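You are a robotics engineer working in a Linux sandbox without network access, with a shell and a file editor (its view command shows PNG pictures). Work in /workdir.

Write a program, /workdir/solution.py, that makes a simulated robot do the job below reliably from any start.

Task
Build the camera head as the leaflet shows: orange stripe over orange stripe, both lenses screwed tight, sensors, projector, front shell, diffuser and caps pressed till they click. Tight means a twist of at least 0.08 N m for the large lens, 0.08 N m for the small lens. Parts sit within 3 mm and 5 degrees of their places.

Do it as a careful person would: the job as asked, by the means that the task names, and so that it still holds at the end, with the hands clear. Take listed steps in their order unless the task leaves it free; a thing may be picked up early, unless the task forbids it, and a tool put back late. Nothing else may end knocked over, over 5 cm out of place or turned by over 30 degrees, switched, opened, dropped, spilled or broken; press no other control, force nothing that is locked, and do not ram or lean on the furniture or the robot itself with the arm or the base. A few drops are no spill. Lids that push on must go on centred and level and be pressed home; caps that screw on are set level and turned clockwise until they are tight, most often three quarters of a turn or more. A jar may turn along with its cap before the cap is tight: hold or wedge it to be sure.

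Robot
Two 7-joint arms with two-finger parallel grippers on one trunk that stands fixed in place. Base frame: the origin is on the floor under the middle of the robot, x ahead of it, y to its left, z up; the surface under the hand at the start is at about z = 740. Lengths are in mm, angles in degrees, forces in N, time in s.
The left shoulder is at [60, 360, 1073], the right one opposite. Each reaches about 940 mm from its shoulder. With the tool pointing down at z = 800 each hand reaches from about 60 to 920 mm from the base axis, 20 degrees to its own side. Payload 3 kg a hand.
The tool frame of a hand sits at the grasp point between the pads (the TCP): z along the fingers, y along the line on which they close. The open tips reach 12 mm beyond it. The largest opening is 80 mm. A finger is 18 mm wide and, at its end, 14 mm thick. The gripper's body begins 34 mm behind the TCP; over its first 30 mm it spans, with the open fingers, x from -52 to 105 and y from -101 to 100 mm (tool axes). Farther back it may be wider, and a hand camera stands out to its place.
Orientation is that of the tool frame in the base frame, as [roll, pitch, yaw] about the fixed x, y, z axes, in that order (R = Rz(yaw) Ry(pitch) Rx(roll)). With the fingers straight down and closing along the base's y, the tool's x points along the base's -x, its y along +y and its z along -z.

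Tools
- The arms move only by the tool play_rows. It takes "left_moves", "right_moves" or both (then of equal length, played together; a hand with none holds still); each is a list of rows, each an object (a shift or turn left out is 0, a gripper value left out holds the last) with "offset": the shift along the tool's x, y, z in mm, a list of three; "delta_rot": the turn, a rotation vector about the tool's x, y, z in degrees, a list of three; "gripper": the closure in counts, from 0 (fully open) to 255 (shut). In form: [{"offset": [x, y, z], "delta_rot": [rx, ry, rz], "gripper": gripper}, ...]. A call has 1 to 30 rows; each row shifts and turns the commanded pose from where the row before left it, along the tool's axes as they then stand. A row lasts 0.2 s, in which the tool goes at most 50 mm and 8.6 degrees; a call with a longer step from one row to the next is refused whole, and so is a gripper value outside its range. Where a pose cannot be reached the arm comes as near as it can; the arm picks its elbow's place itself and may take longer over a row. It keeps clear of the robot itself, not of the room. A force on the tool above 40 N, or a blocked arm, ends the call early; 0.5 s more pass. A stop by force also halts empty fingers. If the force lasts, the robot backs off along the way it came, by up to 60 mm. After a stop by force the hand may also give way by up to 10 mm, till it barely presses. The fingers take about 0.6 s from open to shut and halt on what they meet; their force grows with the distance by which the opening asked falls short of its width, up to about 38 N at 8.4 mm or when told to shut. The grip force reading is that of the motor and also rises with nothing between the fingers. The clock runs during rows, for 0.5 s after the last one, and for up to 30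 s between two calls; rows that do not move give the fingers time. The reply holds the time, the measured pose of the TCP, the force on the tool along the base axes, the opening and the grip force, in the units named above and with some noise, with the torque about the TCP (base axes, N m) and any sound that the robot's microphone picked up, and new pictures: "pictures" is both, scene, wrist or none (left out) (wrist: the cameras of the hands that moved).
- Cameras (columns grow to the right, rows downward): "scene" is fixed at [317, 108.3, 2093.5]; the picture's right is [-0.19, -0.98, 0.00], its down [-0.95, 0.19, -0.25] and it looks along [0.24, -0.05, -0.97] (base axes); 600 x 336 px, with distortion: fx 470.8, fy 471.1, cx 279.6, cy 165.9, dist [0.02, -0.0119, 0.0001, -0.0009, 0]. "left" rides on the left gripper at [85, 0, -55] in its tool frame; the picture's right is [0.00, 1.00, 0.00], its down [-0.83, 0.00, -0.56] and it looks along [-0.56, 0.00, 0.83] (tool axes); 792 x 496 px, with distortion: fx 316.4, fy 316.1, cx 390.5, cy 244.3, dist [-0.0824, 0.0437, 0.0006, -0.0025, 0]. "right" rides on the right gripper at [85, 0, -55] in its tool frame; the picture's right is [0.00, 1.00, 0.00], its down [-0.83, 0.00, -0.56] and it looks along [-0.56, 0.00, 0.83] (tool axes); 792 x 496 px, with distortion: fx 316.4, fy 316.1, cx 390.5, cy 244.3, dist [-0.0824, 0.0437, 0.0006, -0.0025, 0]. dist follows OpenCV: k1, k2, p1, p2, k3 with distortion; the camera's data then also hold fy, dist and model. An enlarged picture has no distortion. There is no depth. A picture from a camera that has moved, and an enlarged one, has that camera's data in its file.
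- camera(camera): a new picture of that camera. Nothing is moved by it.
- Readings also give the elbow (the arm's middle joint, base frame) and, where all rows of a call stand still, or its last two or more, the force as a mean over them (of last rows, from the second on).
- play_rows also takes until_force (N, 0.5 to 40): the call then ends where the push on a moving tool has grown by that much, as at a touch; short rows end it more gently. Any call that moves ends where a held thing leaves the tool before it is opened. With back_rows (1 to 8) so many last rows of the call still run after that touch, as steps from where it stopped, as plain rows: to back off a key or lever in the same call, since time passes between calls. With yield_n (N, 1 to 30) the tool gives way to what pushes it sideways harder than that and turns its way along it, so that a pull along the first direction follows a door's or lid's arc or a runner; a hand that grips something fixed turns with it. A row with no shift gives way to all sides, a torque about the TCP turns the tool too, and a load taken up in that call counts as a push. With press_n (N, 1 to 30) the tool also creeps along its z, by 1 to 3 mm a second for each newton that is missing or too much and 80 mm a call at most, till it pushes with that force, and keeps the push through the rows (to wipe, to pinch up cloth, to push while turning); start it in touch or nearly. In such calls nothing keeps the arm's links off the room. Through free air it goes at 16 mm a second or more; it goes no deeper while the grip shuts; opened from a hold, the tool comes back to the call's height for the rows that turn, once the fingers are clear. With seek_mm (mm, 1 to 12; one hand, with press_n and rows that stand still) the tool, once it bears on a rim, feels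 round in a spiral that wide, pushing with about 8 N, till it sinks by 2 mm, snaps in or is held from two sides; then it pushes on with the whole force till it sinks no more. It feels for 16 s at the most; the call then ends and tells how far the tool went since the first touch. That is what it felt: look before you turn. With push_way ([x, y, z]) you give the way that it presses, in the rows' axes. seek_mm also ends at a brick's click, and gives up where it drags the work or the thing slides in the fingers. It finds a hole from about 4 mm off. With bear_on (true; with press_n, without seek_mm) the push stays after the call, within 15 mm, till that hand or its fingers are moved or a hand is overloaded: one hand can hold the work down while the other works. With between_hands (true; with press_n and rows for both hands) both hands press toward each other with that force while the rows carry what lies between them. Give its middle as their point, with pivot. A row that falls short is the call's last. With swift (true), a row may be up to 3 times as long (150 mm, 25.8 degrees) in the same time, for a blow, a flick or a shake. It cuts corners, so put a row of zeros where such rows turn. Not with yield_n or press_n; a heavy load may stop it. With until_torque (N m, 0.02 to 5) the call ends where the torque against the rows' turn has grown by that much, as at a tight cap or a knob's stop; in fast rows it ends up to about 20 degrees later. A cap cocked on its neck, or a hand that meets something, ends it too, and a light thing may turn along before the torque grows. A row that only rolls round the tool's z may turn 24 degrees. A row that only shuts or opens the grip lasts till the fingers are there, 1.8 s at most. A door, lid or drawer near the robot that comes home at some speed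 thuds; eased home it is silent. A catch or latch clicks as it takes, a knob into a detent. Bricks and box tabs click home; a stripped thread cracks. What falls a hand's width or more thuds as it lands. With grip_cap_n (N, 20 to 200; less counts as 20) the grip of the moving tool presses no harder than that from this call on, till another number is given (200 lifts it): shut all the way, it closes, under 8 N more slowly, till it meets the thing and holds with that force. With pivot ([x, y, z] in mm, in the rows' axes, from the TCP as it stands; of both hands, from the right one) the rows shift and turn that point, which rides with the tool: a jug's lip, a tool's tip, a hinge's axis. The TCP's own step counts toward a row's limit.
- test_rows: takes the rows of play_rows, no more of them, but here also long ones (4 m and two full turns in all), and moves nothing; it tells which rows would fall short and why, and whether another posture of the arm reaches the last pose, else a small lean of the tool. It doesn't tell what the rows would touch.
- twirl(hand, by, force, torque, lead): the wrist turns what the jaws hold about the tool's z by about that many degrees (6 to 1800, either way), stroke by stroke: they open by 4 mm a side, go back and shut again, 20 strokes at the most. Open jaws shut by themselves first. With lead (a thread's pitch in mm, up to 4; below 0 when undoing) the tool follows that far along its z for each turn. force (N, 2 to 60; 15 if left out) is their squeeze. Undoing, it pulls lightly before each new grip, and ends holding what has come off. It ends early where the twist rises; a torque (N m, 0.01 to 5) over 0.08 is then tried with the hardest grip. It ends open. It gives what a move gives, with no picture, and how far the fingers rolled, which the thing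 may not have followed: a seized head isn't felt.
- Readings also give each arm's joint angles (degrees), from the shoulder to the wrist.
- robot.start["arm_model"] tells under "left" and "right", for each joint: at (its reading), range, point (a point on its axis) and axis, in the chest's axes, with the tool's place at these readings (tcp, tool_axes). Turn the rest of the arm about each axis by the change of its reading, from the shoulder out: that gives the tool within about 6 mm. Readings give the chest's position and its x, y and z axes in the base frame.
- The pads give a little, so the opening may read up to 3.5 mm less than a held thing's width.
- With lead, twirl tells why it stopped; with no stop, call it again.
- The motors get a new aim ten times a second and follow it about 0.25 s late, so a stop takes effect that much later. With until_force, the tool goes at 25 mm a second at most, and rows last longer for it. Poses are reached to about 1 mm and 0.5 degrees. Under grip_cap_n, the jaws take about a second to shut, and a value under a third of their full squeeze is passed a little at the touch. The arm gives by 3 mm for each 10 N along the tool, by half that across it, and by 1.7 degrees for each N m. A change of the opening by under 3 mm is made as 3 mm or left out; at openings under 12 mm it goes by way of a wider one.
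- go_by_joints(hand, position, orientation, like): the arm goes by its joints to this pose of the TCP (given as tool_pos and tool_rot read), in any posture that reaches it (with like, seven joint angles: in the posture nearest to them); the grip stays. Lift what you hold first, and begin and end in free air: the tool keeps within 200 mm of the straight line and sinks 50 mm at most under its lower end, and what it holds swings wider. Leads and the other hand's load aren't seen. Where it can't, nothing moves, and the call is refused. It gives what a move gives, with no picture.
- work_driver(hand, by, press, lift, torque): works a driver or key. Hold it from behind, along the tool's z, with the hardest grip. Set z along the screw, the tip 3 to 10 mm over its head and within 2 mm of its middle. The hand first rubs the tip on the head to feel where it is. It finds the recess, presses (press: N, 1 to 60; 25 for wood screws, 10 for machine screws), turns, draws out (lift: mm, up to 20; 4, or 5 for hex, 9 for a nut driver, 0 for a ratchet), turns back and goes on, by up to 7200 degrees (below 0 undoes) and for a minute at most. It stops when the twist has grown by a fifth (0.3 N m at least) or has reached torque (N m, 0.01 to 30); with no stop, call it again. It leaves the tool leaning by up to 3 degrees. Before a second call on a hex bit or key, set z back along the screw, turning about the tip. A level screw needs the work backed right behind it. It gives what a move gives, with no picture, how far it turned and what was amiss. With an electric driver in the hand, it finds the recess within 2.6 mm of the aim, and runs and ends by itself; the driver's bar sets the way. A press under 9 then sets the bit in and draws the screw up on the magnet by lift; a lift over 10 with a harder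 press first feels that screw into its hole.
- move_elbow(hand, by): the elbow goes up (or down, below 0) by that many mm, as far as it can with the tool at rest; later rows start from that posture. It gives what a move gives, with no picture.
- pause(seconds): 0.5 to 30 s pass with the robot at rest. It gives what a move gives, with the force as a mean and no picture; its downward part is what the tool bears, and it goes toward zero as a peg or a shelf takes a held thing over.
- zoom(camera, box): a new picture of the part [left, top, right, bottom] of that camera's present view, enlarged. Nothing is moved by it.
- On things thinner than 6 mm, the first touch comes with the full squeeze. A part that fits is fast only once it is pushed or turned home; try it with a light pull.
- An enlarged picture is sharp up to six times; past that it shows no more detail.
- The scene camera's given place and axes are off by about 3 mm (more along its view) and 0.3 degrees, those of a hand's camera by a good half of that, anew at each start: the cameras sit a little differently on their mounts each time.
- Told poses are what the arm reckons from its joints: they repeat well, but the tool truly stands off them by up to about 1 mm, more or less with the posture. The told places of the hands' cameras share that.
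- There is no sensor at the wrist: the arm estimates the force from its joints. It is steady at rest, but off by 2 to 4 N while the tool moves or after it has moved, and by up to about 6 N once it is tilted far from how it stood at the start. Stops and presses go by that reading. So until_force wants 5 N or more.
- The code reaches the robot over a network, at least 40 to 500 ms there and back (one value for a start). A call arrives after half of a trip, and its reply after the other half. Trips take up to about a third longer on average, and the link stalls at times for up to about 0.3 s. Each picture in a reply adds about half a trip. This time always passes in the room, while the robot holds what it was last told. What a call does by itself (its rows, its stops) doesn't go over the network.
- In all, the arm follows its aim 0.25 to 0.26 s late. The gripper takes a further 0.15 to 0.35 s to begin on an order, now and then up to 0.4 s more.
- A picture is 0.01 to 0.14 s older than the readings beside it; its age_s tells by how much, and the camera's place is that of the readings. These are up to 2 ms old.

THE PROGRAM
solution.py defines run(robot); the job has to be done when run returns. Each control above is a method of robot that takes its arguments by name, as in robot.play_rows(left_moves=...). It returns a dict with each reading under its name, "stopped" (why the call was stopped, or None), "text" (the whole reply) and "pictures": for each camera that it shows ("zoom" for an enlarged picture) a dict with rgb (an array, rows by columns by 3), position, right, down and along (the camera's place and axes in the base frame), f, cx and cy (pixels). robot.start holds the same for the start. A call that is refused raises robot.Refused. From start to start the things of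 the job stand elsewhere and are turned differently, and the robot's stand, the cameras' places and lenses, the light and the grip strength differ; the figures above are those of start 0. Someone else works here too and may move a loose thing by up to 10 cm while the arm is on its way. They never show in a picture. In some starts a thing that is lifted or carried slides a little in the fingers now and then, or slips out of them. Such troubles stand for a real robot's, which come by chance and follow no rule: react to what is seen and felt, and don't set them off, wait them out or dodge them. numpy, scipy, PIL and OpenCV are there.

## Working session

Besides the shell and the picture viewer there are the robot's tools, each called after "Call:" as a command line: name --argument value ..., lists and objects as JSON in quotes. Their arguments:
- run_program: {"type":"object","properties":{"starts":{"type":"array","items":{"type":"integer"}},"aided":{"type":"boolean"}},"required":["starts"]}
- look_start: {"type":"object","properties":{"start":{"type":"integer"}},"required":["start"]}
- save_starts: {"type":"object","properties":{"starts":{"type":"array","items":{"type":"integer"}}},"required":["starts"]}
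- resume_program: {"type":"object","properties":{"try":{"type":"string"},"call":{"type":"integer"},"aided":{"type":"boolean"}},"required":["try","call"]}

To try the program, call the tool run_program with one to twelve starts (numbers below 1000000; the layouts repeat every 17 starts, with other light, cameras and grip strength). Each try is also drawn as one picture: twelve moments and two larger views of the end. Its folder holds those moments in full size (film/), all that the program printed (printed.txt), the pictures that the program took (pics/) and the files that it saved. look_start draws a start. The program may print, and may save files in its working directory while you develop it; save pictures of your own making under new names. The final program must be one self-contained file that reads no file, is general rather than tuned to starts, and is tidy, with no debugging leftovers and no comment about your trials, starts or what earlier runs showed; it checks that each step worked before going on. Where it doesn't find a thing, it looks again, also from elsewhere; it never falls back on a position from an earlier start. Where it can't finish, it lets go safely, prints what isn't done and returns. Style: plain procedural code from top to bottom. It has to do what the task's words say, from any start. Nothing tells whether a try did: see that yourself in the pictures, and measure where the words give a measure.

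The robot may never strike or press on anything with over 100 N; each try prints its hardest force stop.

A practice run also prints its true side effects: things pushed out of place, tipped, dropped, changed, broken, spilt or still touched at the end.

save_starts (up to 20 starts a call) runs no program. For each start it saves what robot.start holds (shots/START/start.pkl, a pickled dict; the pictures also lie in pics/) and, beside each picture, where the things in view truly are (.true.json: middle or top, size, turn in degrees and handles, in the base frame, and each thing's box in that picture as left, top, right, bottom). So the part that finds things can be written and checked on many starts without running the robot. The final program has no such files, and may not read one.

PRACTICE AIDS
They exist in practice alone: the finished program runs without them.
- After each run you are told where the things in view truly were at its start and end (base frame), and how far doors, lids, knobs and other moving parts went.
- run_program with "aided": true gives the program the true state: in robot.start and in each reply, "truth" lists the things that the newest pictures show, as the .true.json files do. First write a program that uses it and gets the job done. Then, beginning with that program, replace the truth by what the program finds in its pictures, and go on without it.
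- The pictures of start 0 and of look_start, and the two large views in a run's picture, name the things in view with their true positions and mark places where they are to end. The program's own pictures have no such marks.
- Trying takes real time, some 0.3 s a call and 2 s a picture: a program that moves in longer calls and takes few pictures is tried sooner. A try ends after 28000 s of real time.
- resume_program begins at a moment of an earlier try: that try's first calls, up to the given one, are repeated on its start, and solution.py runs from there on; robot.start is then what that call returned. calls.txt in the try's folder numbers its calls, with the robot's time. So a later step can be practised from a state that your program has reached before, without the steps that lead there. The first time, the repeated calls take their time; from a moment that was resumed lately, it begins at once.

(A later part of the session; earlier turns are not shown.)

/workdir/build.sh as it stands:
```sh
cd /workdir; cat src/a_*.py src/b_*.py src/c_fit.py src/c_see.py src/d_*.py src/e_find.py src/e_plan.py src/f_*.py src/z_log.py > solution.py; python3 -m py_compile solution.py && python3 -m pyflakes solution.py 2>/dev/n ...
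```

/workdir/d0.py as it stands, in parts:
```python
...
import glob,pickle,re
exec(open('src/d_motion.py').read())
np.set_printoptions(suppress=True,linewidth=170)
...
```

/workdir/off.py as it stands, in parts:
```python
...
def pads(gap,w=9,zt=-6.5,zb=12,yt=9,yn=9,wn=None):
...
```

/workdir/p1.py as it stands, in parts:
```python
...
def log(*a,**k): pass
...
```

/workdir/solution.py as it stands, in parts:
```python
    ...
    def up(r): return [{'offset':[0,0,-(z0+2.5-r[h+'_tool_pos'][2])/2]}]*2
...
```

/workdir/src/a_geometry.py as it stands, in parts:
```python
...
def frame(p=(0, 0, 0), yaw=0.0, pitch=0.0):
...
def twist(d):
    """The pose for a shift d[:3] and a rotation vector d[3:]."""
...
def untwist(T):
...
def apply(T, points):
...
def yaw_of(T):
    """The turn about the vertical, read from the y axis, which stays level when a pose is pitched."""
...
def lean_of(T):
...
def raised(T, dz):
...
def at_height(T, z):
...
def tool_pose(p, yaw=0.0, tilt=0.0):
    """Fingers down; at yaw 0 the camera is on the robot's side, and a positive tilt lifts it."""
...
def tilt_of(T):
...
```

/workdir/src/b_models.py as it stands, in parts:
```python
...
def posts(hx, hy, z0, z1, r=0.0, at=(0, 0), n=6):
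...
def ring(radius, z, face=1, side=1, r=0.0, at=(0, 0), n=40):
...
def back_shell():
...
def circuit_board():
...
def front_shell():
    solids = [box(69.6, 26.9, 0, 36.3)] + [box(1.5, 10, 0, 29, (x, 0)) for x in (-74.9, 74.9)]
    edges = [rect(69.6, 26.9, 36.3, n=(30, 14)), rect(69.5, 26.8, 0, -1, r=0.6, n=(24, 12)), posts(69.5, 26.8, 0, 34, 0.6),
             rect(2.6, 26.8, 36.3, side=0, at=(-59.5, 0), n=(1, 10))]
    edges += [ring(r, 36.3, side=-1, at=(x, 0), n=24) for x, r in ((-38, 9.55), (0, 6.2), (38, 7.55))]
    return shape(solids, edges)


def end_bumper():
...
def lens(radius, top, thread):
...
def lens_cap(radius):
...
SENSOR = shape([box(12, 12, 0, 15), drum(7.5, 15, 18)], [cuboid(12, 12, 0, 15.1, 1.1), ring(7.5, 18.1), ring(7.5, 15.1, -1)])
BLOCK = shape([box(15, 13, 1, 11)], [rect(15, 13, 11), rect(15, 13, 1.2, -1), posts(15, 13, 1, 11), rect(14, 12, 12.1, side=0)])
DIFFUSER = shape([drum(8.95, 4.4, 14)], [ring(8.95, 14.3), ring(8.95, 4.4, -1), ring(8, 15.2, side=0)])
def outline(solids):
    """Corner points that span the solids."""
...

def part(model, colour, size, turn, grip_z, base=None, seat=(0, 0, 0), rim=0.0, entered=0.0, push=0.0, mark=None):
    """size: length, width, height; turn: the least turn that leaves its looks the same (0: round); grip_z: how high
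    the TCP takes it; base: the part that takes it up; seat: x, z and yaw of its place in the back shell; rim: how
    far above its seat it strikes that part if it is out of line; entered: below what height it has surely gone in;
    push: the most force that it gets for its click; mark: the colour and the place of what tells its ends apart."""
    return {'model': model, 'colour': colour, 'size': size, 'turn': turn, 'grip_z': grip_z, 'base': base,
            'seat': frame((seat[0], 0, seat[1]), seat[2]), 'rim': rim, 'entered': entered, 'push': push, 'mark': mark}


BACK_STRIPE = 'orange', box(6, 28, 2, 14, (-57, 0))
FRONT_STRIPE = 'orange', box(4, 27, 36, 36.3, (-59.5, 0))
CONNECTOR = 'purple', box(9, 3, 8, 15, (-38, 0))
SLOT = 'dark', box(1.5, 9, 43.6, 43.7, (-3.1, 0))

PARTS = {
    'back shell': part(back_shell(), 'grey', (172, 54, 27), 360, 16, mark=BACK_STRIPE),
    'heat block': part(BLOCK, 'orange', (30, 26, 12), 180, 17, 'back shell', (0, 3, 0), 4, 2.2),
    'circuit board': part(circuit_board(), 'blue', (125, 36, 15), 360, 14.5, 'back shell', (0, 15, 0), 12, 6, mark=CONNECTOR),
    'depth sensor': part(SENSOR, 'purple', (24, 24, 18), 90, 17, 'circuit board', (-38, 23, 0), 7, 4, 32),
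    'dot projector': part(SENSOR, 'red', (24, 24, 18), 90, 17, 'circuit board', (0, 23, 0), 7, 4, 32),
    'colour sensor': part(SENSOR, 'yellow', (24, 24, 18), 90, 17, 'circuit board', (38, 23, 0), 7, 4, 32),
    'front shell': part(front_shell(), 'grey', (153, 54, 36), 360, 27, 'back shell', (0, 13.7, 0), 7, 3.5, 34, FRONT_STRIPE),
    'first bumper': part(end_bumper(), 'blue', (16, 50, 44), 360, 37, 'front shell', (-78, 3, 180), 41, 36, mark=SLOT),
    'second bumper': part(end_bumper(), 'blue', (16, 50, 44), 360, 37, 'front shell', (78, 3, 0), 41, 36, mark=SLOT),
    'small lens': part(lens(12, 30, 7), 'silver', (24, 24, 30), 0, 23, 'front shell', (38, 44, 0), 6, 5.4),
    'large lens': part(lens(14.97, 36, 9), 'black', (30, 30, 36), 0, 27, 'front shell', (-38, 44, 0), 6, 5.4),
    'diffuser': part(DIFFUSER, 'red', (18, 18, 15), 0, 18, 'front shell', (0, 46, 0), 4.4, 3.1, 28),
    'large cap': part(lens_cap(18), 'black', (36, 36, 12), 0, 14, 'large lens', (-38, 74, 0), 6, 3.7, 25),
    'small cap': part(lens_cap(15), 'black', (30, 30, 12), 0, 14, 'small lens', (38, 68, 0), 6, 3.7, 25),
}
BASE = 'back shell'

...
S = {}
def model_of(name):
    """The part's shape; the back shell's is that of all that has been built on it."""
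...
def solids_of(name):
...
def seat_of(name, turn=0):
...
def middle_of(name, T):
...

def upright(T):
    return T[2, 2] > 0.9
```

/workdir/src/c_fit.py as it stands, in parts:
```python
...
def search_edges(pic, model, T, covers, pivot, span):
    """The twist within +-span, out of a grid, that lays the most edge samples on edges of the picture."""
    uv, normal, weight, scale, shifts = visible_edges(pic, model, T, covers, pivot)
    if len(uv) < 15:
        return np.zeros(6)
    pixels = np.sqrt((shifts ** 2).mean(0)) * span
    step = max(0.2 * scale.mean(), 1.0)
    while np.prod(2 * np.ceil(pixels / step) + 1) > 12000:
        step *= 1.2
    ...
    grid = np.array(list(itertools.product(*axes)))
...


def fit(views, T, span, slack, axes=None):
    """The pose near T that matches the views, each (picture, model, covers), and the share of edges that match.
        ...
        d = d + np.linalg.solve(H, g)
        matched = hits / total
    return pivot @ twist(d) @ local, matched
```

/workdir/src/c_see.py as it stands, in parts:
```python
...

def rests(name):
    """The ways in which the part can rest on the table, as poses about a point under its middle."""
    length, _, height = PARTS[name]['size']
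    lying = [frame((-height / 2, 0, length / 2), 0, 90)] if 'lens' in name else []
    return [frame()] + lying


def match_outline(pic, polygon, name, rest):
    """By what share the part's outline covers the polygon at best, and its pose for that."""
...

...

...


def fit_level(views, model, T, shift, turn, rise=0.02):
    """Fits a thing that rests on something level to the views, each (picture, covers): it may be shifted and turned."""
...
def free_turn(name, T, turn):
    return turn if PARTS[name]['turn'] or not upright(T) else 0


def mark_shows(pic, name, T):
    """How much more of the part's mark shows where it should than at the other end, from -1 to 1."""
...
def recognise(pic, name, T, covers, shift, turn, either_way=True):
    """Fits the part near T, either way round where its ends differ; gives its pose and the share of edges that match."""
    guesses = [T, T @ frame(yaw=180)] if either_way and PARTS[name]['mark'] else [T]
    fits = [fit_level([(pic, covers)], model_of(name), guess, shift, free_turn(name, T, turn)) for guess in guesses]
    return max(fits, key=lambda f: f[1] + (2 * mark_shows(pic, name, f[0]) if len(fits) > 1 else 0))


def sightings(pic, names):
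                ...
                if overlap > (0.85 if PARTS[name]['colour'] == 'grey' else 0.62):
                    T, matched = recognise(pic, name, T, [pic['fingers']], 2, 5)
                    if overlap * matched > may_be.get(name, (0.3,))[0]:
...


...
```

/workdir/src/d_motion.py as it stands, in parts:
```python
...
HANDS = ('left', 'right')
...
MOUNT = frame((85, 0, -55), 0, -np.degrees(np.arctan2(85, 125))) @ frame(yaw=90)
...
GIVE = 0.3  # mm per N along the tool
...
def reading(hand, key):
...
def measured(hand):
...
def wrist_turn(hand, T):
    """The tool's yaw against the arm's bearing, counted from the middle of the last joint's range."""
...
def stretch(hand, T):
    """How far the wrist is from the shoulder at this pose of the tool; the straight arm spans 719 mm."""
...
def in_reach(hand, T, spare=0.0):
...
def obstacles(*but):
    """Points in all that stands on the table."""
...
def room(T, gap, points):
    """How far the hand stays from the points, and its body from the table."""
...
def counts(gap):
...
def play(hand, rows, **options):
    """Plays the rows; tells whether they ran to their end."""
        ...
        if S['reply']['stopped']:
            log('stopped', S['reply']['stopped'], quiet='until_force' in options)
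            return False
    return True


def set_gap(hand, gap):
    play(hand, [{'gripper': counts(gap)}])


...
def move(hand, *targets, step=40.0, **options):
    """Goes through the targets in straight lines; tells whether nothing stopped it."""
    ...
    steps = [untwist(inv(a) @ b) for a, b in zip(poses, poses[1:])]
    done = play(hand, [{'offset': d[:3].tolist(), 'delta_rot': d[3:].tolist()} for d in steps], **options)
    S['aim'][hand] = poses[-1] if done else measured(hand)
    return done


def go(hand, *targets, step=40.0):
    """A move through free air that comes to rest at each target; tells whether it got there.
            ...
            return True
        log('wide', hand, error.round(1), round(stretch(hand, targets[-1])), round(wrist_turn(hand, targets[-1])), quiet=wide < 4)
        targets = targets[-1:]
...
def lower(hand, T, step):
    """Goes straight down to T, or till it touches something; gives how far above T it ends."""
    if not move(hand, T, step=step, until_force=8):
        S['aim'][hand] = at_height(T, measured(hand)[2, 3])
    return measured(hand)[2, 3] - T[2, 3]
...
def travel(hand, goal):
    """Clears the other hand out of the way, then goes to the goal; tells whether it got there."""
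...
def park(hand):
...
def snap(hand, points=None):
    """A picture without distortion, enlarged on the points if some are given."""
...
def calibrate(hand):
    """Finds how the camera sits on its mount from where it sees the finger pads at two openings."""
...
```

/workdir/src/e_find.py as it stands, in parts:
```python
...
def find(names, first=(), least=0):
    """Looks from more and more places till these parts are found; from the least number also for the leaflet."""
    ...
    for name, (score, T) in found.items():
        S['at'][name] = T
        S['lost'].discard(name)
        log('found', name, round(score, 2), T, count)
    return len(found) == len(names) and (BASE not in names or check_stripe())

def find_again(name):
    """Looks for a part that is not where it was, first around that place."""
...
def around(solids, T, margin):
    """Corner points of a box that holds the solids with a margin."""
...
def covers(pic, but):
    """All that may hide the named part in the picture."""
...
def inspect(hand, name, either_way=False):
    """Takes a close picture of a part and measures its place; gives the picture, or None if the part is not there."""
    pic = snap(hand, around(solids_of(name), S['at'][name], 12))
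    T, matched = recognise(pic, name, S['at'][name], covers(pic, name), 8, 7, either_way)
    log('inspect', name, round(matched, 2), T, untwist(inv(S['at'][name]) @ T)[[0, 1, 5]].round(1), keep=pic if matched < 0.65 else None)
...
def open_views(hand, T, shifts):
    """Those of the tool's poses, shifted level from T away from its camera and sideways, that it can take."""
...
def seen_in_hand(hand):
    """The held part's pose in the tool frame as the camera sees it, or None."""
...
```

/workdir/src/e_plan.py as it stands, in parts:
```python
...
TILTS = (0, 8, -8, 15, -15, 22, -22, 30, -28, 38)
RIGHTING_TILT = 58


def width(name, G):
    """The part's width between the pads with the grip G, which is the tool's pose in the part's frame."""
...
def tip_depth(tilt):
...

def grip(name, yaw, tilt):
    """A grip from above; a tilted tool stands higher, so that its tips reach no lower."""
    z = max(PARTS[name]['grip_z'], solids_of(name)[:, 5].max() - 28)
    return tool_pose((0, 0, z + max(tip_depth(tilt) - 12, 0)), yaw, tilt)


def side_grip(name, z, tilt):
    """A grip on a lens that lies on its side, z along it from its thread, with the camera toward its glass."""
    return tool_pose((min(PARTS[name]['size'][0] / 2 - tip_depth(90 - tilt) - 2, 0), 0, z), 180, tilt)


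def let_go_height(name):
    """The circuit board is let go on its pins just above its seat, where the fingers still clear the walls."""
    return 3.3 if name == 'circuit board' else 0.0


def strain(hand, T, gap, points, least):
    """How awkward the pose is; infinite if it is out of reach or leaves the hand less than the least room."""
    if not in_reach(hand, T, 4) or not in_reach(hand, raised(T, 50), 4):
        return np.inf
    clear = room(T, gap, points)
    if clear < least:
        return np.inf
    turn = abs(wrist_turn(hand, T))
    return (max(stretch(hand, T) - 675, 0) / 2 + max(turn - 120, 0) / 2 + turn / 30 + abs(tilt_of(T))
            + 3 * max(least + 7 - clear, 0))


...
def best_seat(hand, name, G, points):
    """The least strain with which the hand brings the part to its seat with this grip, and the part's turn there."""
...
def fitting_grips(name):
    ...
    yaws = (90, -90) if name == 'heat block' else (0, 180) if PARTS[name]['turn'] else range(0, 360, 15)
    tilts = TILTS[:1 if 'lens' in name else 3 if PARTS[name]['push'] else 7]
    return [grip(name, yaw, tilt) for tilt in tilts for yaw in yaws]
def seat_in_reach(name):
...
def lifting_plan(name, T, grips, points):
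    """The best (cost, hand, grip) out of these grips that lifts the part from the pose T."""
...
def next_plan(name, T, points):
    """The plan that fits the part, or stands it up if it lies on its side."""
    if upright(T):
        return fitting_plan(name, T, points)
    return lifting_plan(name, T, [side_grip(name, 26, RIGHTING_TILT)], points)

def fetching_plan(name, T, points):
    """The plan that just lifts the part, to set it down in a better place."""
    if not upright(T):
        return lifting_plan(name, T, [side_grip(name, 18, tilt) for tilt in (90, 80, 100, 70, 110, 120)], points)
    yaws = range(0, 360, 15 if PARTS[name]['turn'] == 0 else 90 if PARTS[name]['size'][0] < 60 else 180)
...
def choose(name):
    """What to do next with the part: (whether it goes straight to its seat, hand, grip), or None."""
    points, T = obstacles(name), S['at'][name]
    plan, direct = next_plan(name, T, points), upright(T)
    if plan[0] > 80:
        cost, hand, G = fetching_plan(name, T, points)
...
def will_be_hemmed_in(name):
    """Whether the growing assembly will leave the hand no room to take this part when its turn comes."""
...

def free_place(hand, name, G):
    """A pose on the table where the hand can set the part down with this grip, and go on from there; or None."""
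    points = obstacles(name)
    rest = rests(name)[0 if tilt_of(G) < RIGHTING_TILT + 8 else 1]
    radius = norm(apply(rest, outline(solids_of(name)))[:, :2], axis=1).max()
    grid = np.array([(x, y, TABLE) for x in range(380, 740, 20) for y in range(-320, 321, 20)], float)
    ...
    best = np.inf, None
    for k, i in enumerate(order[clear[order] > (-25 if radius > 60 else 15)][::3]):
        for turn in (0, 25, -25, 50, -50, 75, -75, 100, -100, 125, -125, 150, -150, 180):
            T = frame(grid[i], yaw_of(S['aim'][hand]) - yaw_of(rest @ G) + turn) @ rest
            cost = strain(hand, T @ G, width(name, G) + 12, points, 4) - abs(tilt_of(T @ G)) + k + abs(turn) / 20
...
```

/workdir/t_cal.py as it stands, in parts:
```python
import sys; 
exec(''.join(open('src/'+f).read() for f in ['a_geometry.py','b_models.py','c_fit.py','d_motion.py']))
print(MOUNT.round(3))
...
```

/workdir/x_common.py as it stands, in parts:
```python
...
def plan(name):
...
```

View /workdir/pics/a.png

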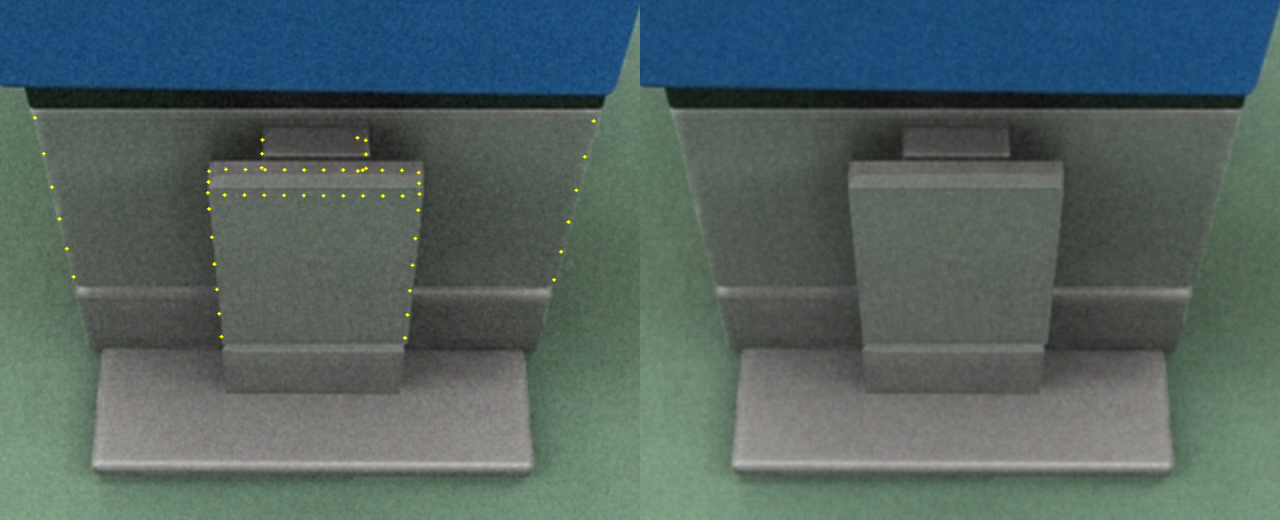

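```bash
cd /workdir; cp -r src src_v1; python3 - <<'E'
import re
def sub(f,a,b,n=1):
    s=open('src/'+f).read()
    assert s.count(a)>=1,(f,a)
    assert n==0 or s.count(a)==n,(f,a,s.count(a))
    open('src/'+f,'w').write(s.replace(a,b))
def cut(f,start,end,new):
    s=open('src/'+f).read()
    i=s.index(start); j=s.index(end,i) if end else len(s)
    open('src/'+f,'w').write(s[:i]+new+s[j:])

# ---- models
sub('b_models.py',"""    edges += [ring(r, 36.3, side=-1, at=(x, 0), n=24) for x, r in ((-38, 9.55), (0, 6.2), (38, 7.55))]
""","""    edges += [ring(r, 36.3, side=-1, at=(x, 0), n=24) for x, r in ((-38, 9.55), (0, 6.2), (38, 7.55))]
    edges += [posts(1.5, 10, 0, 28, at=(x, 0), n=8) for x in (-74.9, 74.9)]
""")
cut('b_models.py','def part(','BACK_STRIPE =','''def part(model, colour, size, turn, grip, base=None, seat=(0, 0, 0), rim=0.0, entered=0.0, clicks=False, mark=None):
    """size: length, width, height; turn: the least turn that leaves its looks the same (0: round); grip: x and z of
    where the TCP takes it; base: the part that takes it up; seat: x, z and yaw of its place in the back shell;
    rim: how far above its seat it strikes that part if it is out of line; entered: below what height it has surely
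    gone in; mark: the colour and the place of what tells its ends apart."""
    return {'model': model, 'colour': colour, 'size': size, 'turn': turn, 'grip': grip, 'base': base, 'rim': rim,
            'seat': frame((seat[0], 0, seat[1]), seat[2]), 'entered': entered, 'clicks': clicks, 'mark': mark}


''')
cut('b_models.py','PARTS = {',"BASE = 'back shell'",'''PARTS = {
    'back shell': part(back_shell(), 'grey', (172, 54, 27), 360, (0, 16), mark=BACK_STRIPE),
    'heat block': part(BLOCK, 'orange', (30, 26, 12), 180, (0, 17), 'back shell', (0, 3.5, 0), 3.5, 1.8),
    'circuit board': part(circuit_board(), 'blue', (125, 36, 15), 360, (0, 14.5), 'back shell', (0, 16.1, 0), 11, 4.8, mark=CONNECTOR),
    'depth sensor': part(SENSOR, 'purple', (24, 24, 18), 90, (0, 17), 'circuit board', (-38, 24.1, 0), 6, 2.9, True),
    'dot projector': part(SENSOR, 'red', (24, 24, 18), 90, (0, 17), 'circuit board', (0, 24.1, 0), 6, 2.9, True),
    'colour sensor': part(SENSOR, 'yellow', (24, 24, 18), 90, (0, 17), 'circuit board', (38, 24.1, 0), 6, 2.9, True),
    'front shell': part(front_shell(), 'grey', (153, 54, 36), 360, (0, 27), 'back shell', (0, 13.7, 0), 7, 3.2, True, FRONT_STRIPE),
    'first bumper': part(end_bumper(), 'blue', (16, 50, 44), 360, (2.7, 37), 'front shell', (-78, 3, 180), 41, 4, mark=SLOT),
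    'second bumper': part(end_bumper(), 'blue', (16, 50, 44), 360, (2.7, 37), 'front shell', (78, 3, 0), 41, 4, mark=SLOT),
    'small lens': part(lens(12, 30, 7), 'silver', (24, 24, 30), 0, (0, 23), 'front shell', (38, 44, 0), 6, 5),
    'large lens': part(lens(14.97, 36, 9), 'black', (30, 30, 36), 0, (0, 27), 'front shell', (-38, 44, 0), 6, 5),
    'diffuser': part(DIFFUSER, 'red', (18, 18, 15), 0, (0, 18), 'front shell', (0, 46, 0), 4.4, 2.7, True),
    'large cap': part(lens_cap(18), 'black', (36, 36, 12), 0, (0, 14), 'large lens', (-38, 74, 0), 6, 3.2, True),
    'small cap': part(lens_cap(15), 'black', (30, 30, 12), 0, (0, 14), 'small lens', (38, 68, 0), 6, 3.2, True),
}
''')
cut('b_models.py','def upright(',None,'''def upright(T):
    return T[2, 2] > 0.7


def lying(T):
    return abs(T[2, 2]) < 0.7


def resting(name, T):
    """The part turned as at T and resting on the level z = 0, with its middle over the origin."""
    return frame((*-middle_of(name, T)[:2], -apply(T, outline(solids_of(name)))[:, 2].min() if lying(T) else
                  PARTS[name]['size'][2] / 2 - middle_of(name, T)[2])) @ T


def end_for_end(name, T):
    """The pose T after a half turn about the vertical through the part's middle."""
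    middle = middle_of(name, T)
    return frame(middle, 180) @ frame(-middle) @ T
''')
cut('b_models.py','def resting(','def end_for_end','''def resting(name, T):
    """The part turned as at T and resting on the level z = 0, with its middle over the origin."""
    half_height = np.abs(T[2, :3]).round() @ PARTS[name]['size'] / 2
    if PARTS[name]['turn'] == 0 and lying(T):
        half_height = PARTS[name]['size'][0] / 2
    return frame(half_height * Z - middle_of(name, T)) @ T


''')

# ---- fit
sub('c_fit.py',"""            if len(uv) < 15:
                return T, 0.0
            width""","""            if len(uv) < 15:
                continue
            width""")
sub('c_fit.py',"matched = hits / total","matched = hits / max(total, 1)")
s=open('src/c_fit.py').read().rstrip('\n')+'\n'; open('src/c_fit.py','w').write(s)

# ---- see
cut('c_see.py','def rests(','def match_outline','''def rests(name):
    """The ways in which the part can rest on the table: upright or, if it is small, on its side."""
    return [resting(name, frame(pitch=pitch)) for pitch in ((0, 90) if PARTS[name]['size'][0] < 100 else (0,))]


''')
sub('c_see.py',"return turn if PARTS[name]['turn'] or not upright(T) else 0","return turn if PARTS[name]['turn'] or lying(T) else 0")
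sub('c_see.py',"""    guesses = [T, T @ frame(yaw=180)] if either_way and PARTS[name]['mark'] else [T]
    fits = [fit_level([(pic, covers)], model_of(name), guess, shift, free_turn(name, T, turn)) for guess in guesses]
    return max(fits, key=lambda f: f[1] + (2 * mark_shows(pic, name, f[0]) if len(fits) > 1 else 0))""",
"""    marked = either_way and PARTS[name]['mark'] and upright(T)
    guesses = [T, end_for_end(name, T)] if marked or either_way and lying(T) else [T]
    fits = [fit_level([(pic, covers)], model_of(name), guess, shift, free_turn(name, T, turn)) for guess in guesses]
    return max(fits, key=lambda f: f[1] + (2 * mark_shows(pic, name, f[0]) if marked else 0))""")
sub('c_see.py',"T, matched = recognise(pic, name, T, [pic['fingers']], 2, 5)","T, matched = recognise(pic, name, T, [pic['fingers']], 2, 5 if upright(T) else 14)")

# ---- motion
sub('d_motion.py',"""            log('stopped', S['reply']['stopped'], quiet='until_force' in options)
            return False
    return True


def set_gap(hand, gap):
    play(hand, [{'gripper': counts(gap)}])
""","""            log('stopped', S['reply']['stopped'], quiet='until_force' in options and 'changed by as much' in S['reply']['stopped'])
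            S['aim'][hand] = measured(hand)
            return False
    return True


def set_gap(hand, gap):
    if not play(hand, [{'gripper': counts(gap)}]):
        play(hand, [{'gripper': counts(gap)}])
""")
sub('d_motion.py',"""    done = play(hand, [{'offset': d[:3].tolist(), 'delta_rot': d[3:].tolist()} for d in steps], **options)
    S['aim'][hand] = poses[-1] if done else measured(hand)
    return done
""","""    S['aim'][hand] = poses[-1]
    return play(hand, [{'offset': d[:3].tolist(), 'delta_rot': d[3:].tolist()} for d in steps], **options)
""")
sub('d_motion.py',"round(wrist_turn(hand, targets[-1])), quiet=wide < 4)","round(wrist_turn(hand, targets[-1])), targets[-1], reading(hand, 'joint angles'), S['reply']['text'][-300:].split('\\n')[-1], quiet=wide < 4)")
sub('d_motion.py',"""    if not move(hand, T, step=step, until_force=8):
        S['aim']""","""    if not move(hand, T, step=step, until_force=8) and 'measured one' not in S['reply']['stopped']:
        S['aim']""")

# ---- find
sub('e_find.py',"covers(pic, name), 8, 7, either_way)","covers(pic, name), 8, 7 if upright(S['at'][name]) else 16, either_way)")
sub('e_find.py',"""    S['at'][name] = T
    return pic
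""","""    S['at'][name] = at_height(T, S['at'][name][2, 3])
    return pic
""")
sub('e_find.py',"""        S['lost'].discard(name)
        log('found'""","""        S['lost'].discard(name)
        S['turned'].discard(name)
        log('found'""")

# ---- plan
sub('e_plan.py',"RIGHTING_TILT = 58\n","""# A part that has tipped over is taken at this tilt and set down at a quarter turn more; with the TCP this high
# the hand's body clears the table at both.
RIGHTING_TILT, RIGHTING_HEIGHT = -35, 20.5
""")
cut('e_plan.py','def grip(','def let_go_height','''def grip(name, yaw, tilt):
    """A grip from above; a tilted tool stands higher, so that its tips reach no lower."""
    x, z = PARTS[name]['grip']
    return tool_pose((x, 0, max(z, solids_of(name)[:, 5].max() - 28) + max(tip_depth(tilt) - 12, 0)), yaw, tilt)


def side_grips(name, T, tilts):
    """Grips on a part that rests at T on its side or on its head, with the camera toward the end that is to come up."""
    middle = middle_of(name, T)
    if lying(T):
        yaws, half_length = [np.degrees(np.arctan2(T[1, 2], T[0, 2]))], PARTS[name]['size'][2] / 2
    else:
        yaws, half_length = yaw_of(T) + np.arange(0, 360, min(PARTS[name]['turn'], 180) or 15), PARTS[name]['size'][0] / 2
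    grips = []
    for yaw, tilt in itertools.product(yaws, tilts):
        ahead, z = (RIGHTING_HEIGHT - half_length, RIGHTING_HEIGHT) if tilt == RIGHTING_TILT else (1, tip_depth(tilt) + 2)
        grips.append(inv(T) @ frame(middle, yaw) @ tool_pose((max(ahead, 0), 0, max(TABLE + z - middle[2], 0)), 180, tilt))
    return grips


''')
sub('e_plan.py',"return 3.3 if name == 'circuit board' else 0.0","return 2.3 if name == 'circuit board' else 0.0")
sub('e_plan.py',"""    turn = abs(wrist_turn(hand, T))
    return (max(stretch(hand, T) - 675, 0) / 2 + max(turn - 120, 0) / 2 + turn / 30 + abs(tilt_of(T))
            + 3 * max(least + 7 - clear, 0))""","""    turn = abs(wrist_turn(hand, T))
    failures = sum(h == hand and norm(untwist(inv(P) @ T)) < 25 for h, P in S['failed'])
    return (max(stretch(hand, T) - 675, 0) / 2 + max(turn - 120, 0) / 2 + turn / 30 + abs(tilt_of(T))
            + 3 * max(least + 7 - clear, 0) + 35 * failures)""")
sub('e_plan.py','''"""How awkward the pose is; infinite if it is out of reach or leaves the hand less than the least room."""''',
'''"""How awkward the pose is, the more so if it has failed before; infinite if it is out of reach or leaves the
    hand less than the least room."""''')
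sub('e_plan.py',"PARTS[name]['push']","PARTS[name]['clicks']",2)
sub('e_plan.py',"""    return lifting_plan(name, T, [side_grip(name, 26, RIGHTING_TILT)], points)""","""    return lifting_plan(name, T, side_grips(name, T, [RIGHTING_TILT]), points)""")
sub('e_plan.py','"""The plan that fits the part, or stands it up if it lies on its side."""','"""The plan that fits the part, or turns it up if it has tipped over."""')
sub('e_plan.py',"[side_grip(name, 18, tilt) for tilt in (90, 80, 100, 70, 110, 120)]","side_grips(name, T, (0, -10, 10, -20, 20, 30))")
sub('e_plan.py',"""    if plan[0] > 80:""","""    if plan[0] > 90:""")
sub('e_plan.py',"""def free_place(hand, name, G):
    \"\"\"A pose on the table where the hand can set the part down with this grip, and go on from there; or None.\"\"\"
    points = obstacles(name)
    rest = rests(name)[0 if tilt_of(G) < RIGHTING_TILT + 8 else 1]
""","""def free_place(hand, name, G, rest):
    \"\"\"A pose on the table where the hand can set the part down on this rest, and go on from there; or None.\"\"\"
    points = obstacles(name)
""")
sub('e_plan.py',"""    for k, i in enumerate(order[clear[order] > (-25 if radius > 60 else 15)][::3]):""","""    for k, i in enumerate(order[clear[order] > (-25 if radius > 60 else 15)][::3]):
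        if any(norm(P[:2, 3] - grid[i, :2]) < 50 for _, P in S['failed']):
            continue""")
E
cat > src/f_task.py <<'E'


# ---------------------------------------------------------------- taking a part and setting it down


def holds(hand):
    """Whether the part is still between the fingers; one that is not counts as lost on the hand's last way."""
    if S['held']:
        name, held = S['held']
        if abs(reading(hand, 'finger_gap') - width(name, inv(held))) < 5:
            S['held at'] = measured(hand)
            return True
        log('DROPPED', name, reading(hand, 'finger_gap'), measured(hand), S['held at'])
        S['at'][name], S['held'] = frame((*(S['held at'] + measured(hand))[:2, 3] / 2, TABLE)), None
        S['lost'].add(name)
        set_gap(hand, max(reading(hand, 'finger_gap') + 8, 20))
        go(hand, raised(measured(hand), 60))
    return False


def take(hand, name, G):
    """Measures the part from above and from between the fingers, then grips it; tells whether it holds it."""
    before = S['at'][name]
    T, points = before @ G, obstacles(name)
    gap = width(name, G) + max((9, 12, 16), key=lambda play: min(room(T, width(name, G) + play, points), 10) + play / 100)
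    set_gap(hand, gap)
    level = tool_pose(T[:3, 3] + 75 * Z, yaw_of(T))
    if not travel(hand, [*open_views(hand, level, [(55, 0), (25, 0), (0, 0)]), raised(T, 75)][0]):
        S['failed'].append((hand, T))
        return False
    above = inspect(hand, name, either_way=name != BASE)
    T = S['at'][name] @ G
    if not above or norm(untwist(inv(before) @ S['at'][name])[3:]) > 20 or room(T, gap, points) < 1.5 or not in_reach(hand, T):
        return False
    there = travel(hand, raised(T, 58)) and (lower(hand, T, 5) < 1.5 or lower(hand, T, 2) < 1.5)
    if there:
        pic = snap(hand, around(solids_of(name), S['at'][name], 8))
        views = [(view, covers(view, name)) for view in (pic, above)]
        turn = free_turn(name, before, 2)
        there = fit_level(views[:1], model_of(name), S['at'][name], 3, turn)[1] > 0.5
        both = fit_level(views, model_of(name), S['at'][name], 1, turn, 0.7)[0]
        log('at grip', there, (both - S['at'][name])[:3, 3].round(2), keep=None if there else pic)
    if not there:
        log('NOT THERE', name, measured(hand), T)
        S['lost'].add(name)
        S['failed'].append((hand, T))
        go(hand, raised(S['aim'][hand], 70))
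        return False
    T = both @ G
    go(hand, T)
    set_gap(hand, 0)
    # The pads centre the part and square it up; along them it stays where it was.
    d = untwist(inv(T) @ measured(hand))
    S['held'] = name, twist(np.array([-d[0], 0, -d[2], 0, -d[4], 0])) @ inv(G)
    S['taken at'] = S['at'].pop(name) if name != BASE else S['at'][name]
    S['held at'], S['seen'] = T, S['held'][1]
    log('gripped', reading(hand, 'finger_gap'), reading(hand, 'grip_force'))
    if not holds(hand):
        S['failed'].append((hand, T))
        return False
    follow_slide(hand, first=True)
    go(hand, raised(T, 25), step=10)
    return holds(hand)


def follow_slide(hand, first=False):
    """Looks whether the part has slid in the fingers and takes that up; tells whether its pose there is known.

    Small differences at the first look are the camera's own, and later looks are compared with that one."""
    now = seen_in_hand(hand)
    if now is None:
        return False
    name, held = S['held']
    slide = now @ inv(S['seen'])
    d = untwist(slide)
    if norm(d[:3]) > (1.2 if first else 0.8) or abs(d[4]) > 1.4:
        log('SLID', name, d.round(1), first)
        S['held'], S['seen'] = (name, slide @ held), now
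    elif first:
        S['seen'] = now
    return True


def release(hand, play=7):
    """Takes the push off the part, opens the fingers and lifts them clear."""
    name, held = S['held']
    move(hand, measured(hand), step=3)
    set_gap(hand, width(name, inv(held)) + play)
    S['held'] = None
    go(hand, raised(S['aim'][hand], 25), raised(S['aim'][hand], 65), step=20)


def set_down(hand, turn_up=False):
    """Sets the held part down on a free place, else where it came from; with turn_up after a quarter turn."""
    name, held = S['held']
    rest = resting(name, S['taken at'] @ inv(held) @ frame(pitch=90 * turn_up) @ held)
    for last in (False, False, True):
        T = None if last or BASE in S['lost'] else free_place(hand, name, inv(S['held'][1]), rest)
        log('set down', name, T)
        T = S['taken at'] if T is None else T
        there = travel(hand, raised(T @ inv(S['held'][1]), 30))
        if holds(hand) and there:
            follow_slide(hand)
            goal = raised(T @ inv(S['held'][1]), -0.7)
            there = go(hand, raised(goal, 12), step=10) and (lower(hand, goal, 2) < 4 or lower(hand, goal, 1) < 4)
        if not holds(hand):
            return
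        if there or last:
            release(hand, 12)
            S['at'][name] = T
            S['set down'].add(name)
            return
        S['failed'].append((hand, T @ inv(held)))
        go(hand, raised(measured(hand), 40))


def move_aside(name):
    """Lifts a part and sets it down in a better place; tells whether a hand could get at it."""
    for _ in range(4):
        if name in S['lost'] and not find_again(name):
            return False
        cost, hand, G = fetching_plan(name, S['at'][name], obstacles(name))
        log('aside', name, round(cost, 1))
        if cost == np.inf:
            return False
        if take(hand, name, G):
            set_down(hand)
            return True
    return False


# ---------------------------------------------------------------- putting a part in

# Where a part that meets the rim of its seat is tried next, along and across the pads.
SHIFTS = [(0, 0), (0, 0.7), (0, -0.7), (0.8, 0), (-0.8, 0), (0.8, 0.8), (-0.8, -0.8), (-0.8, 0.8), (0.8, -0.8),
          (0, 1.4), (0, -1.4), (1.6, 0.4), (-1.6, -0.4), (1.6, -0.4), (-1.6, 0.4)]
HARDEST_PUSH = 36


def hover(name, turn):
    """The tool's pose with the held part over its seat, clear of all that is built."""
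    return at_height(seat_of(name, turn), TABLE + solids_of(BASE)[:, 5].max() + 18) @ inv(S['held'][1])


def measure_seat(hand, name, turn):
    """Measures the part that takes this one up from two places, and ends over it; gives the seat's pose, or None."""
    if PARTS[name]['size'][0] > 100:  # a long part hides all that is under it
        looks = open_views(hand, raised(hover(name, turn), 25), [(0, 75), (0, -75), (0, 110), (0, -110)])[:2]
    else:
        looks = open_views(hand, raised(hover(name, turn), 15), [(55, 0), (30, 0), (0, 50), (0, -50), (-40, 0)])[:1] + [None]
    pics = []
    for look in looks:
        if not travel(hand, hover(name, turn) if look is None else look):
            return None
        pic = inspect(hand, BASE) if not pics or look is not None else snap(hand, around(solids_of(name), seat_of(name), 28))
        if pic is None:
            return None
        pics.append(pic)
    if not pics:
        return None
    base = PARTS[name]['base']
    T, matched = fit_level([(pic, covers(pic, base)) for pic in pics], model_of(base), seat_of(base), 1.2,
                           free_turn(base, frame(), 0.6), 0.7)
    log('seat', round(matched, 2), untwist(inv(seat_of(base)) @ T)[[0, 1, 2, 5]].round(2), keep=pics[-1] if matched < 0.65 else None)
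    if matched < 0.5 or looks[-1] is not None and not travel(hand, hover(name, turn)):
        return None
    return T @ inv(PARTS[base]['seat']) @ PARTS[name]['seat'] @ frame(yaw=turn)


def enter(hand, name, seat, shifts):
    """Lowers the held part into its seat, with these shifts in turn while it meets the rim; tells whether it is in."""
    p = PARTS[name]
    for count, shift in enumerate(shifts):
        if count % 3 == 0 and not follow_slide(hand) and count == 0:
            return False
        goal = frame(frame(yaw=yaw_of(S['aim'][hand]))[:3, :2] @ shift) @ seat @ inv(S['held'][1])
        if 'lens' in name and norm(untwist(S['held'][1])[:2] * (0.8, 0)) + lean_of(goal @ frame(pitch=180)) / 2 > 1:
            return False  # it would wobble round the tool's axis
        if 'bumper' in name and count == 0:  # passes the shell's top edge on the outside
            outside = frame(2.2 * seat[:3, 0]) @ goal
            go(hand, raised(outside, 52), step=10)
            lower(hand, raised(outside, 44), 2)
        go(hand, raised(goal, p['rim'] + 3), step=12)
        error = (measured(hand) - goal)[:2, 3]
        bottom = let_go_height(name) or -4.5
        height = lower(hand, raised(goal, bottom), 2.0 if 'bumper' in name else 1.2) + bottom
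        if p['entered'] < height < p['rim'] - 5:  # a long guide that rubs
            height = lower(hand, raised(goal, bottom), 1.2) + bottom
        log('touch', shift, round(height, 2), error.round(2), (measured(hand) - goal)[:2, 3].round(2), np.array(reading(hand, 'force')), S['clicked'])
        if not holds(hand) or height < -3.7:
            return False
        if height < p['entered']:
            return True
        move(hand, at_height(S['aim'][hand], goal[2, 3] + p['rim'] + 3), step=8)
    return False


def press(hand, most):
    """Pushes straight down, step by step, till a click is heard or the push is at its most.

    The arm gives askew under load, so the aim yields to the sideways force that grows with the push."""
    at_touch = np.array(reading(hand, 'force'))
    for _ in range(16):
        force = np.array(reading(hand, 'force'))
        spare = most - force[2]
        if S['clicked'] or spare < 2:
            break
        step = np.r_[0.12 * (force - at_touch)[:2], -min(2.2, GIVE * spare)]
        if not move(hand, frame(step) @ S['aim'][hand], step=1.3):
            break
    log('pressed', np.array(reading(hand, 'force')), round((measured(hand) - S['aim'][hand])[2, 3], 1), S['clicked'])


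def push_home(hand, name):
    """Presses on the part's top with the fingers shut."""
    top = seat_of(name) @ frame((0, 0, PARTS[name]['size'][2] + 12))
    T = tool_pose(top[:3, 3], yaw_of(S['aim'][hand]))
    set_gap(hand, 0)
    if travel(hand, raised(T, PARTS[name]['rim'] + 12)):
        lower(hand, raised(T, -3), 1.5)
        press(hand, HARDEST_PUSH if PARTS[name]['clicks'] else 12)
        move(hand, measured(hand), step=3)
        go(hand, raised(T, 65), step=20)


def twirl(hand, by, torque):
    """Turns what is between the fingers clockwise; tells whether the twist rose to this torque."""
    S['reply'] = S['robot'].twirl(hand=hand, by=by, force=25, torque=torque, lead=1.0)
    S['aim'][hand] = measured(hand)
    log('twirl', measured(hand), [l for l in S['reply']['text'].split('\n') if not l.startswith(('left', 'right', 'clock', 'chest'))])
    return 'torque asked' in (S['reply']['stopped'] or '')


def screw(hand):
    """Runs the lens down its thread, then tightens it well beyond the twist asked for; tells whether it is tight."""
    return any(twirl(hand, 800, 0.12) and twirl(hand, 40, 0.24) for _ in range(4))


def height_over_seat(hand, name):
    """How far the part stands above its seat as the camera sees it, from two places if need be; or None."""
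    for look in [None, *open_views(hand, raised(S['aim'][hand], 10), [(40, 0), (0, 50), (0, -50), (-40, 0)])[:1]]:
        if look is not None:
            travel(hand, look)
        pic = snap(hand, np.vstack([around(solids_of(BASE), S['at'][BASE], 8), around(solids_of(name), seat_of(name), 8)]))
        T, matched = fit_level([(pic, covers(pic, BASE) + [(solids_of(name), seat_of(name))])], model_of(BASE), S['at'][BASE], 7, 7)
        if matched > 0.6:
            S['at'][BASE] = at_height(T, TABLE)
        seat = seat_of(name)
        T, found = fit([(pic, model_of(name), covers(pic, name))], seat, (0, 0, 7, 0, 0, 0), (0.05, 0.05, 5, 0.1, 0.1, 0.1))
        log('seated', name, round(matched, 2), round(found, 2), untwist(inv(seat) @ T)[2].round(2), S['at'][BASE], keep=pic if min(found, matched) < 0.65 else None)
        if found > 0.5:
            return (T - seat)[2, 3]
    return None


def make_fast(hand, name, seat):
    """Presses or screws the part home, lets go and checks it; one that is not home counts as loose again."""
    clicks, tight = PARTS[name]['clicks'], True
    if clicks:
        press(hand, HARDEST_PUSH)
    elif 'lens' in name:
        tight = screw(hand)
    log('home', name, round((measured(hand) @ S['held'][1] - seat)[2, 3], 2), S['clicked'])
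    release(hand)
    height = height_over_seat(hand, name)
    if not S['clicked'] if clicks else 'lens' not in name and (height is None or height > 2.2):
        log('PUSH HOME')
        push_home(hand, name)
        height = height_over_seat(hand, name)
    if S['clicked'] if clicks else tight and height is not None and abs(height) < 2.2:
        return True
    log('NOT HOME', name, height)
    S['at'][name] = raised(seat_of(name), height or 0)
    if height is None:
        S['lost'].add(name)
    return False


def put_in(hand, name, G):
    """Brings the held part to its seat and makes it fast; tells whether it is."""
    turn = best_seat(hand, name, G, obstacles())[1]
    seat = measure_seat(hand, name, turn)
    if not holds(hand):
        return False
    S['clicked'] = False
    # A sensor's slot is hidden, and fits its connector one way in two: what meets the rim at first is turned.
    keyed = PARTS[name]['turn'] == 90
    if seat is not None and enter(hand, name, seat, SHIFTS[:3] if keyed and name not in S['turned'] else SHIFTS):
        return make_fast(hand, name, seat)
    if S['held'] and seat is not None:
        go(hand, hover(name, turn), step=12)
    if S['held'] and seat is not None and keyed:
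        S['held'], S['seen'] = (name, S['held'][1] @ frame(yaw=90)), S['seen'] @ frame(yaw=90)
        S['taken at'] = S['taken at'] @ frame(yaw=90)
        S['turned'].add(name)
    else:
        S['failed'].append((hand, seat_of(name, turn) @ G))
    return False


def build_in(name):
    """Takes one step after another till the part is in its seat; tells whether it is."""
    for _ in range(16):
        if not all(find_again(lost) for lost in (BASE, name) if lost in S['lost']):
            return False
        if not seat_in_reach(name):
            if not move_aside(BASE):
                return False
            continue
        step = choose(name)
        if step is None:
            beside = [n for n in S['at'] if n not in (name, BASE) and norm((S['at'][n] - S['at'][name])[:2, 3]) < 160]
            if not any(move_aside(n) for n in sorted(beside, key=lambda n: norm((S['at'][n] - S['at'][name])[:2, 3]))):
                return False
            continue
        direct, hand, G = step
        if take(hand, name, G):
            if direct and upright(S['taken at']) and put_in(hand, name, G):
                return True
            if holds(hand):
                set_down(hand, turn_up=direct and not upright(S['taken at']))
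    return False


def start(robot):
    S.update({'robot': robot, 'reply': robot.start, 'at': {}, 'fitted': [BASE], 'held': None, 'clicked': False, 'failed': [],
              'lost': set(), 'parked': set(), 'set down': set(), 'turned': set(), 'leaflet': np.zeros((0, 3))})
    S['aim'] = {hand: measured(hand) for hand in HANDS}
    S['mount'] = {hand: MOUNT for hand in HANDS}
    S['shoulder'] = {hand: np.add(robot.start['chest position'], robot.start['arm_model'][hand]['point'][0]) for hand in HANDS}
    for hand in HANDS:
        park(hand)
        calibrate(hand)


def run(robot):
    start(robot)
    if find(list(PARTS), least=6):
        for name in list(PARTS)[1:]:
            S['step'], S['failed'] = name, []
            log('=====', name, *[np.round(reading(h, 'joint angles')) for h in HANDS])
            for later in [n for n in S['at'] if n not in (BASE, name)]:
                if will_be_hemmed_in(later):
                    move_aside(later)
            if not build_in(name):
                break
            S['fitted'].append(name)
    for hand in HANDS:
        park(hand)
    print('not done:', [name for name in PARTS if name not in S['fitted']])
E
python3 - <<'E'
s=open('/workdir/src/e_plan.py').read()
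s=s.replace("""    plan, direct = next_plan(name, T, points), upright(T)
""","""    plan, direct = next_plan(name, T, points), True
""").replace('"""What to do next with the part: (whether it goes straight to its seat, hand, grip), or None."""','"""What to do next with the part: (whether it goes straight to its seat or is turned up, hand, grip), or None."""')
open('/workdir/src/e_plan.py','w').write(s)
E
sh build.sh; cat d2.py | head -50; cat p1.py
```

```text
from d0 import *
import time,sys
S['fitted']=[BASE]
t0=time.time(); out={}
for st,pics,tr in data():
    seen=[]; paper=[]
    for p in pics:
        seen+=sightings(p,list(PARTS)); paper+=white_edge(p)
    got=identify(seen,list(PARTS)); msg=[]
    for name in PARTS:
        if name not in got: msg.append('MISSING '+name); continue
        sc,T=got[name]; c=middle_of(name,T)
        t=min([t for t in tr if t['name']==name or 'bumper' in name and 'bumper' in t['name']],key=lambda t:norm(c[:2]-t['centre'][:2]))
        d=norm(c[:2]-t['centre'][:2]); per=PARTS[name]['turn']
        dy=wrap(yaw_of(T)-t['yaw'],per) if per else 0
        ly=(not upright(T))!=(t['name']=='small lens' and t['centre'][2]<753)
        if d>6 or abs(dy)>5 or ly or sc<.62: msg.append(f'{name} s={sc:.2f} d={d:.0f} dy={dy:.0f} {"LY" if ly else ""}')
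    P=leaflet_points(paper); F=P[:45]
    lf=[t for t in tr if t['name']=='leaflet']
    print(st,msg,len(P),F[0,:2].round(),F[-1,:2].round(),round(norm(F[0]-F[-1])),F.mean(0)[:2].round(),round(np.degrees(np.arctan2(*(F[0]-F[-1])[1::-1]))), (np.round(lf[0]['centre'][:2]),round(lf[0]['yaw'])) if lf else '')
    out[st]=({n:got[n][1] for n in got},P)
pickle.dump(out,open('layouts.pkl','wb'))
print(time.time()-t0)
from dev import *
import pickle,time,sys
for f in ('d_motion','e_find','e_plan'): exec(open(f'src/{f}.py').read())
def log(*a,**k): pass
L=pickle.load(open('layouts.pkl','rb'))
st0=pickle.load(open('shots/0/start.pkl','rb'))
sh={h:np.array(st0['chest position'])+st0['arm_model'][h]['point'][0] for h in HANDS}
for (st,(at,P)),flip in itertools.product(L.items(),(0,90)):
    if len(sys.argv)>1 and str(st) not in sys.argv[1:]: continue
    S.update({'set down':set()},at=dict(at),leaflet=P,fitted=[BASE],shoulder=sh,parked=set(HANDS),held=None,aim={h:tool_pose((380,440*SIDE[h],970)) for h in HANDS})
    t0=time.time(); out=['HEM '+n for n in list(PARTS)[2:] if not flip and will_be_hemmed_in(n)]
    for name in list(PARTS)[1:]:
        S['step']=name
        if PARTS[name]['turn']==90: S['at'][name]=S['at'][name]@frame(yaw=flip)
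        for k in range(4):
            if flip and PARTS[name]['turn']!=90: break
            p=choose(name)
            if p is None: out.append(f'{name}:NONE'); break
            direct,hand,G=p; pts=obstacles(name); T=S['at'][name]@G; S['aim'][hand]=T; r=room(T,width(name,G)+9,pts)
            if direct:
                c,turn=best_seat(hand,name,G,pts)
                if abs(tilt_of(G))>1 or r<6 or c>40: out.append(f'{name}:{hand[0]} t{tilt_of(G):.0f} r{r:.0f} s{stretch(hand,seat_of(name,turn)@G):.0f}')
                break
            N=free_place(hand,name,G); S['set down'].add(name)
            out.append(f'{name}:fetch {hand[0]} t{tilt_of(T):.0f} r{r:.0f}'+(' NOPLACE' if N is None else f'>{N[0,3]:.0f},{N[1,3]:.0f}'+(f' w{wrist_turn(hand,N@G):.0f}' if tilt_of(G)>50 else '')))
            if N is None: break
            S['at'][name]=N
        del S['at'][name]; S['fitted'].append(name)
    if out: print(st,flip,f'{time.time()-t0:.0f}s',' | '.join(out))
```

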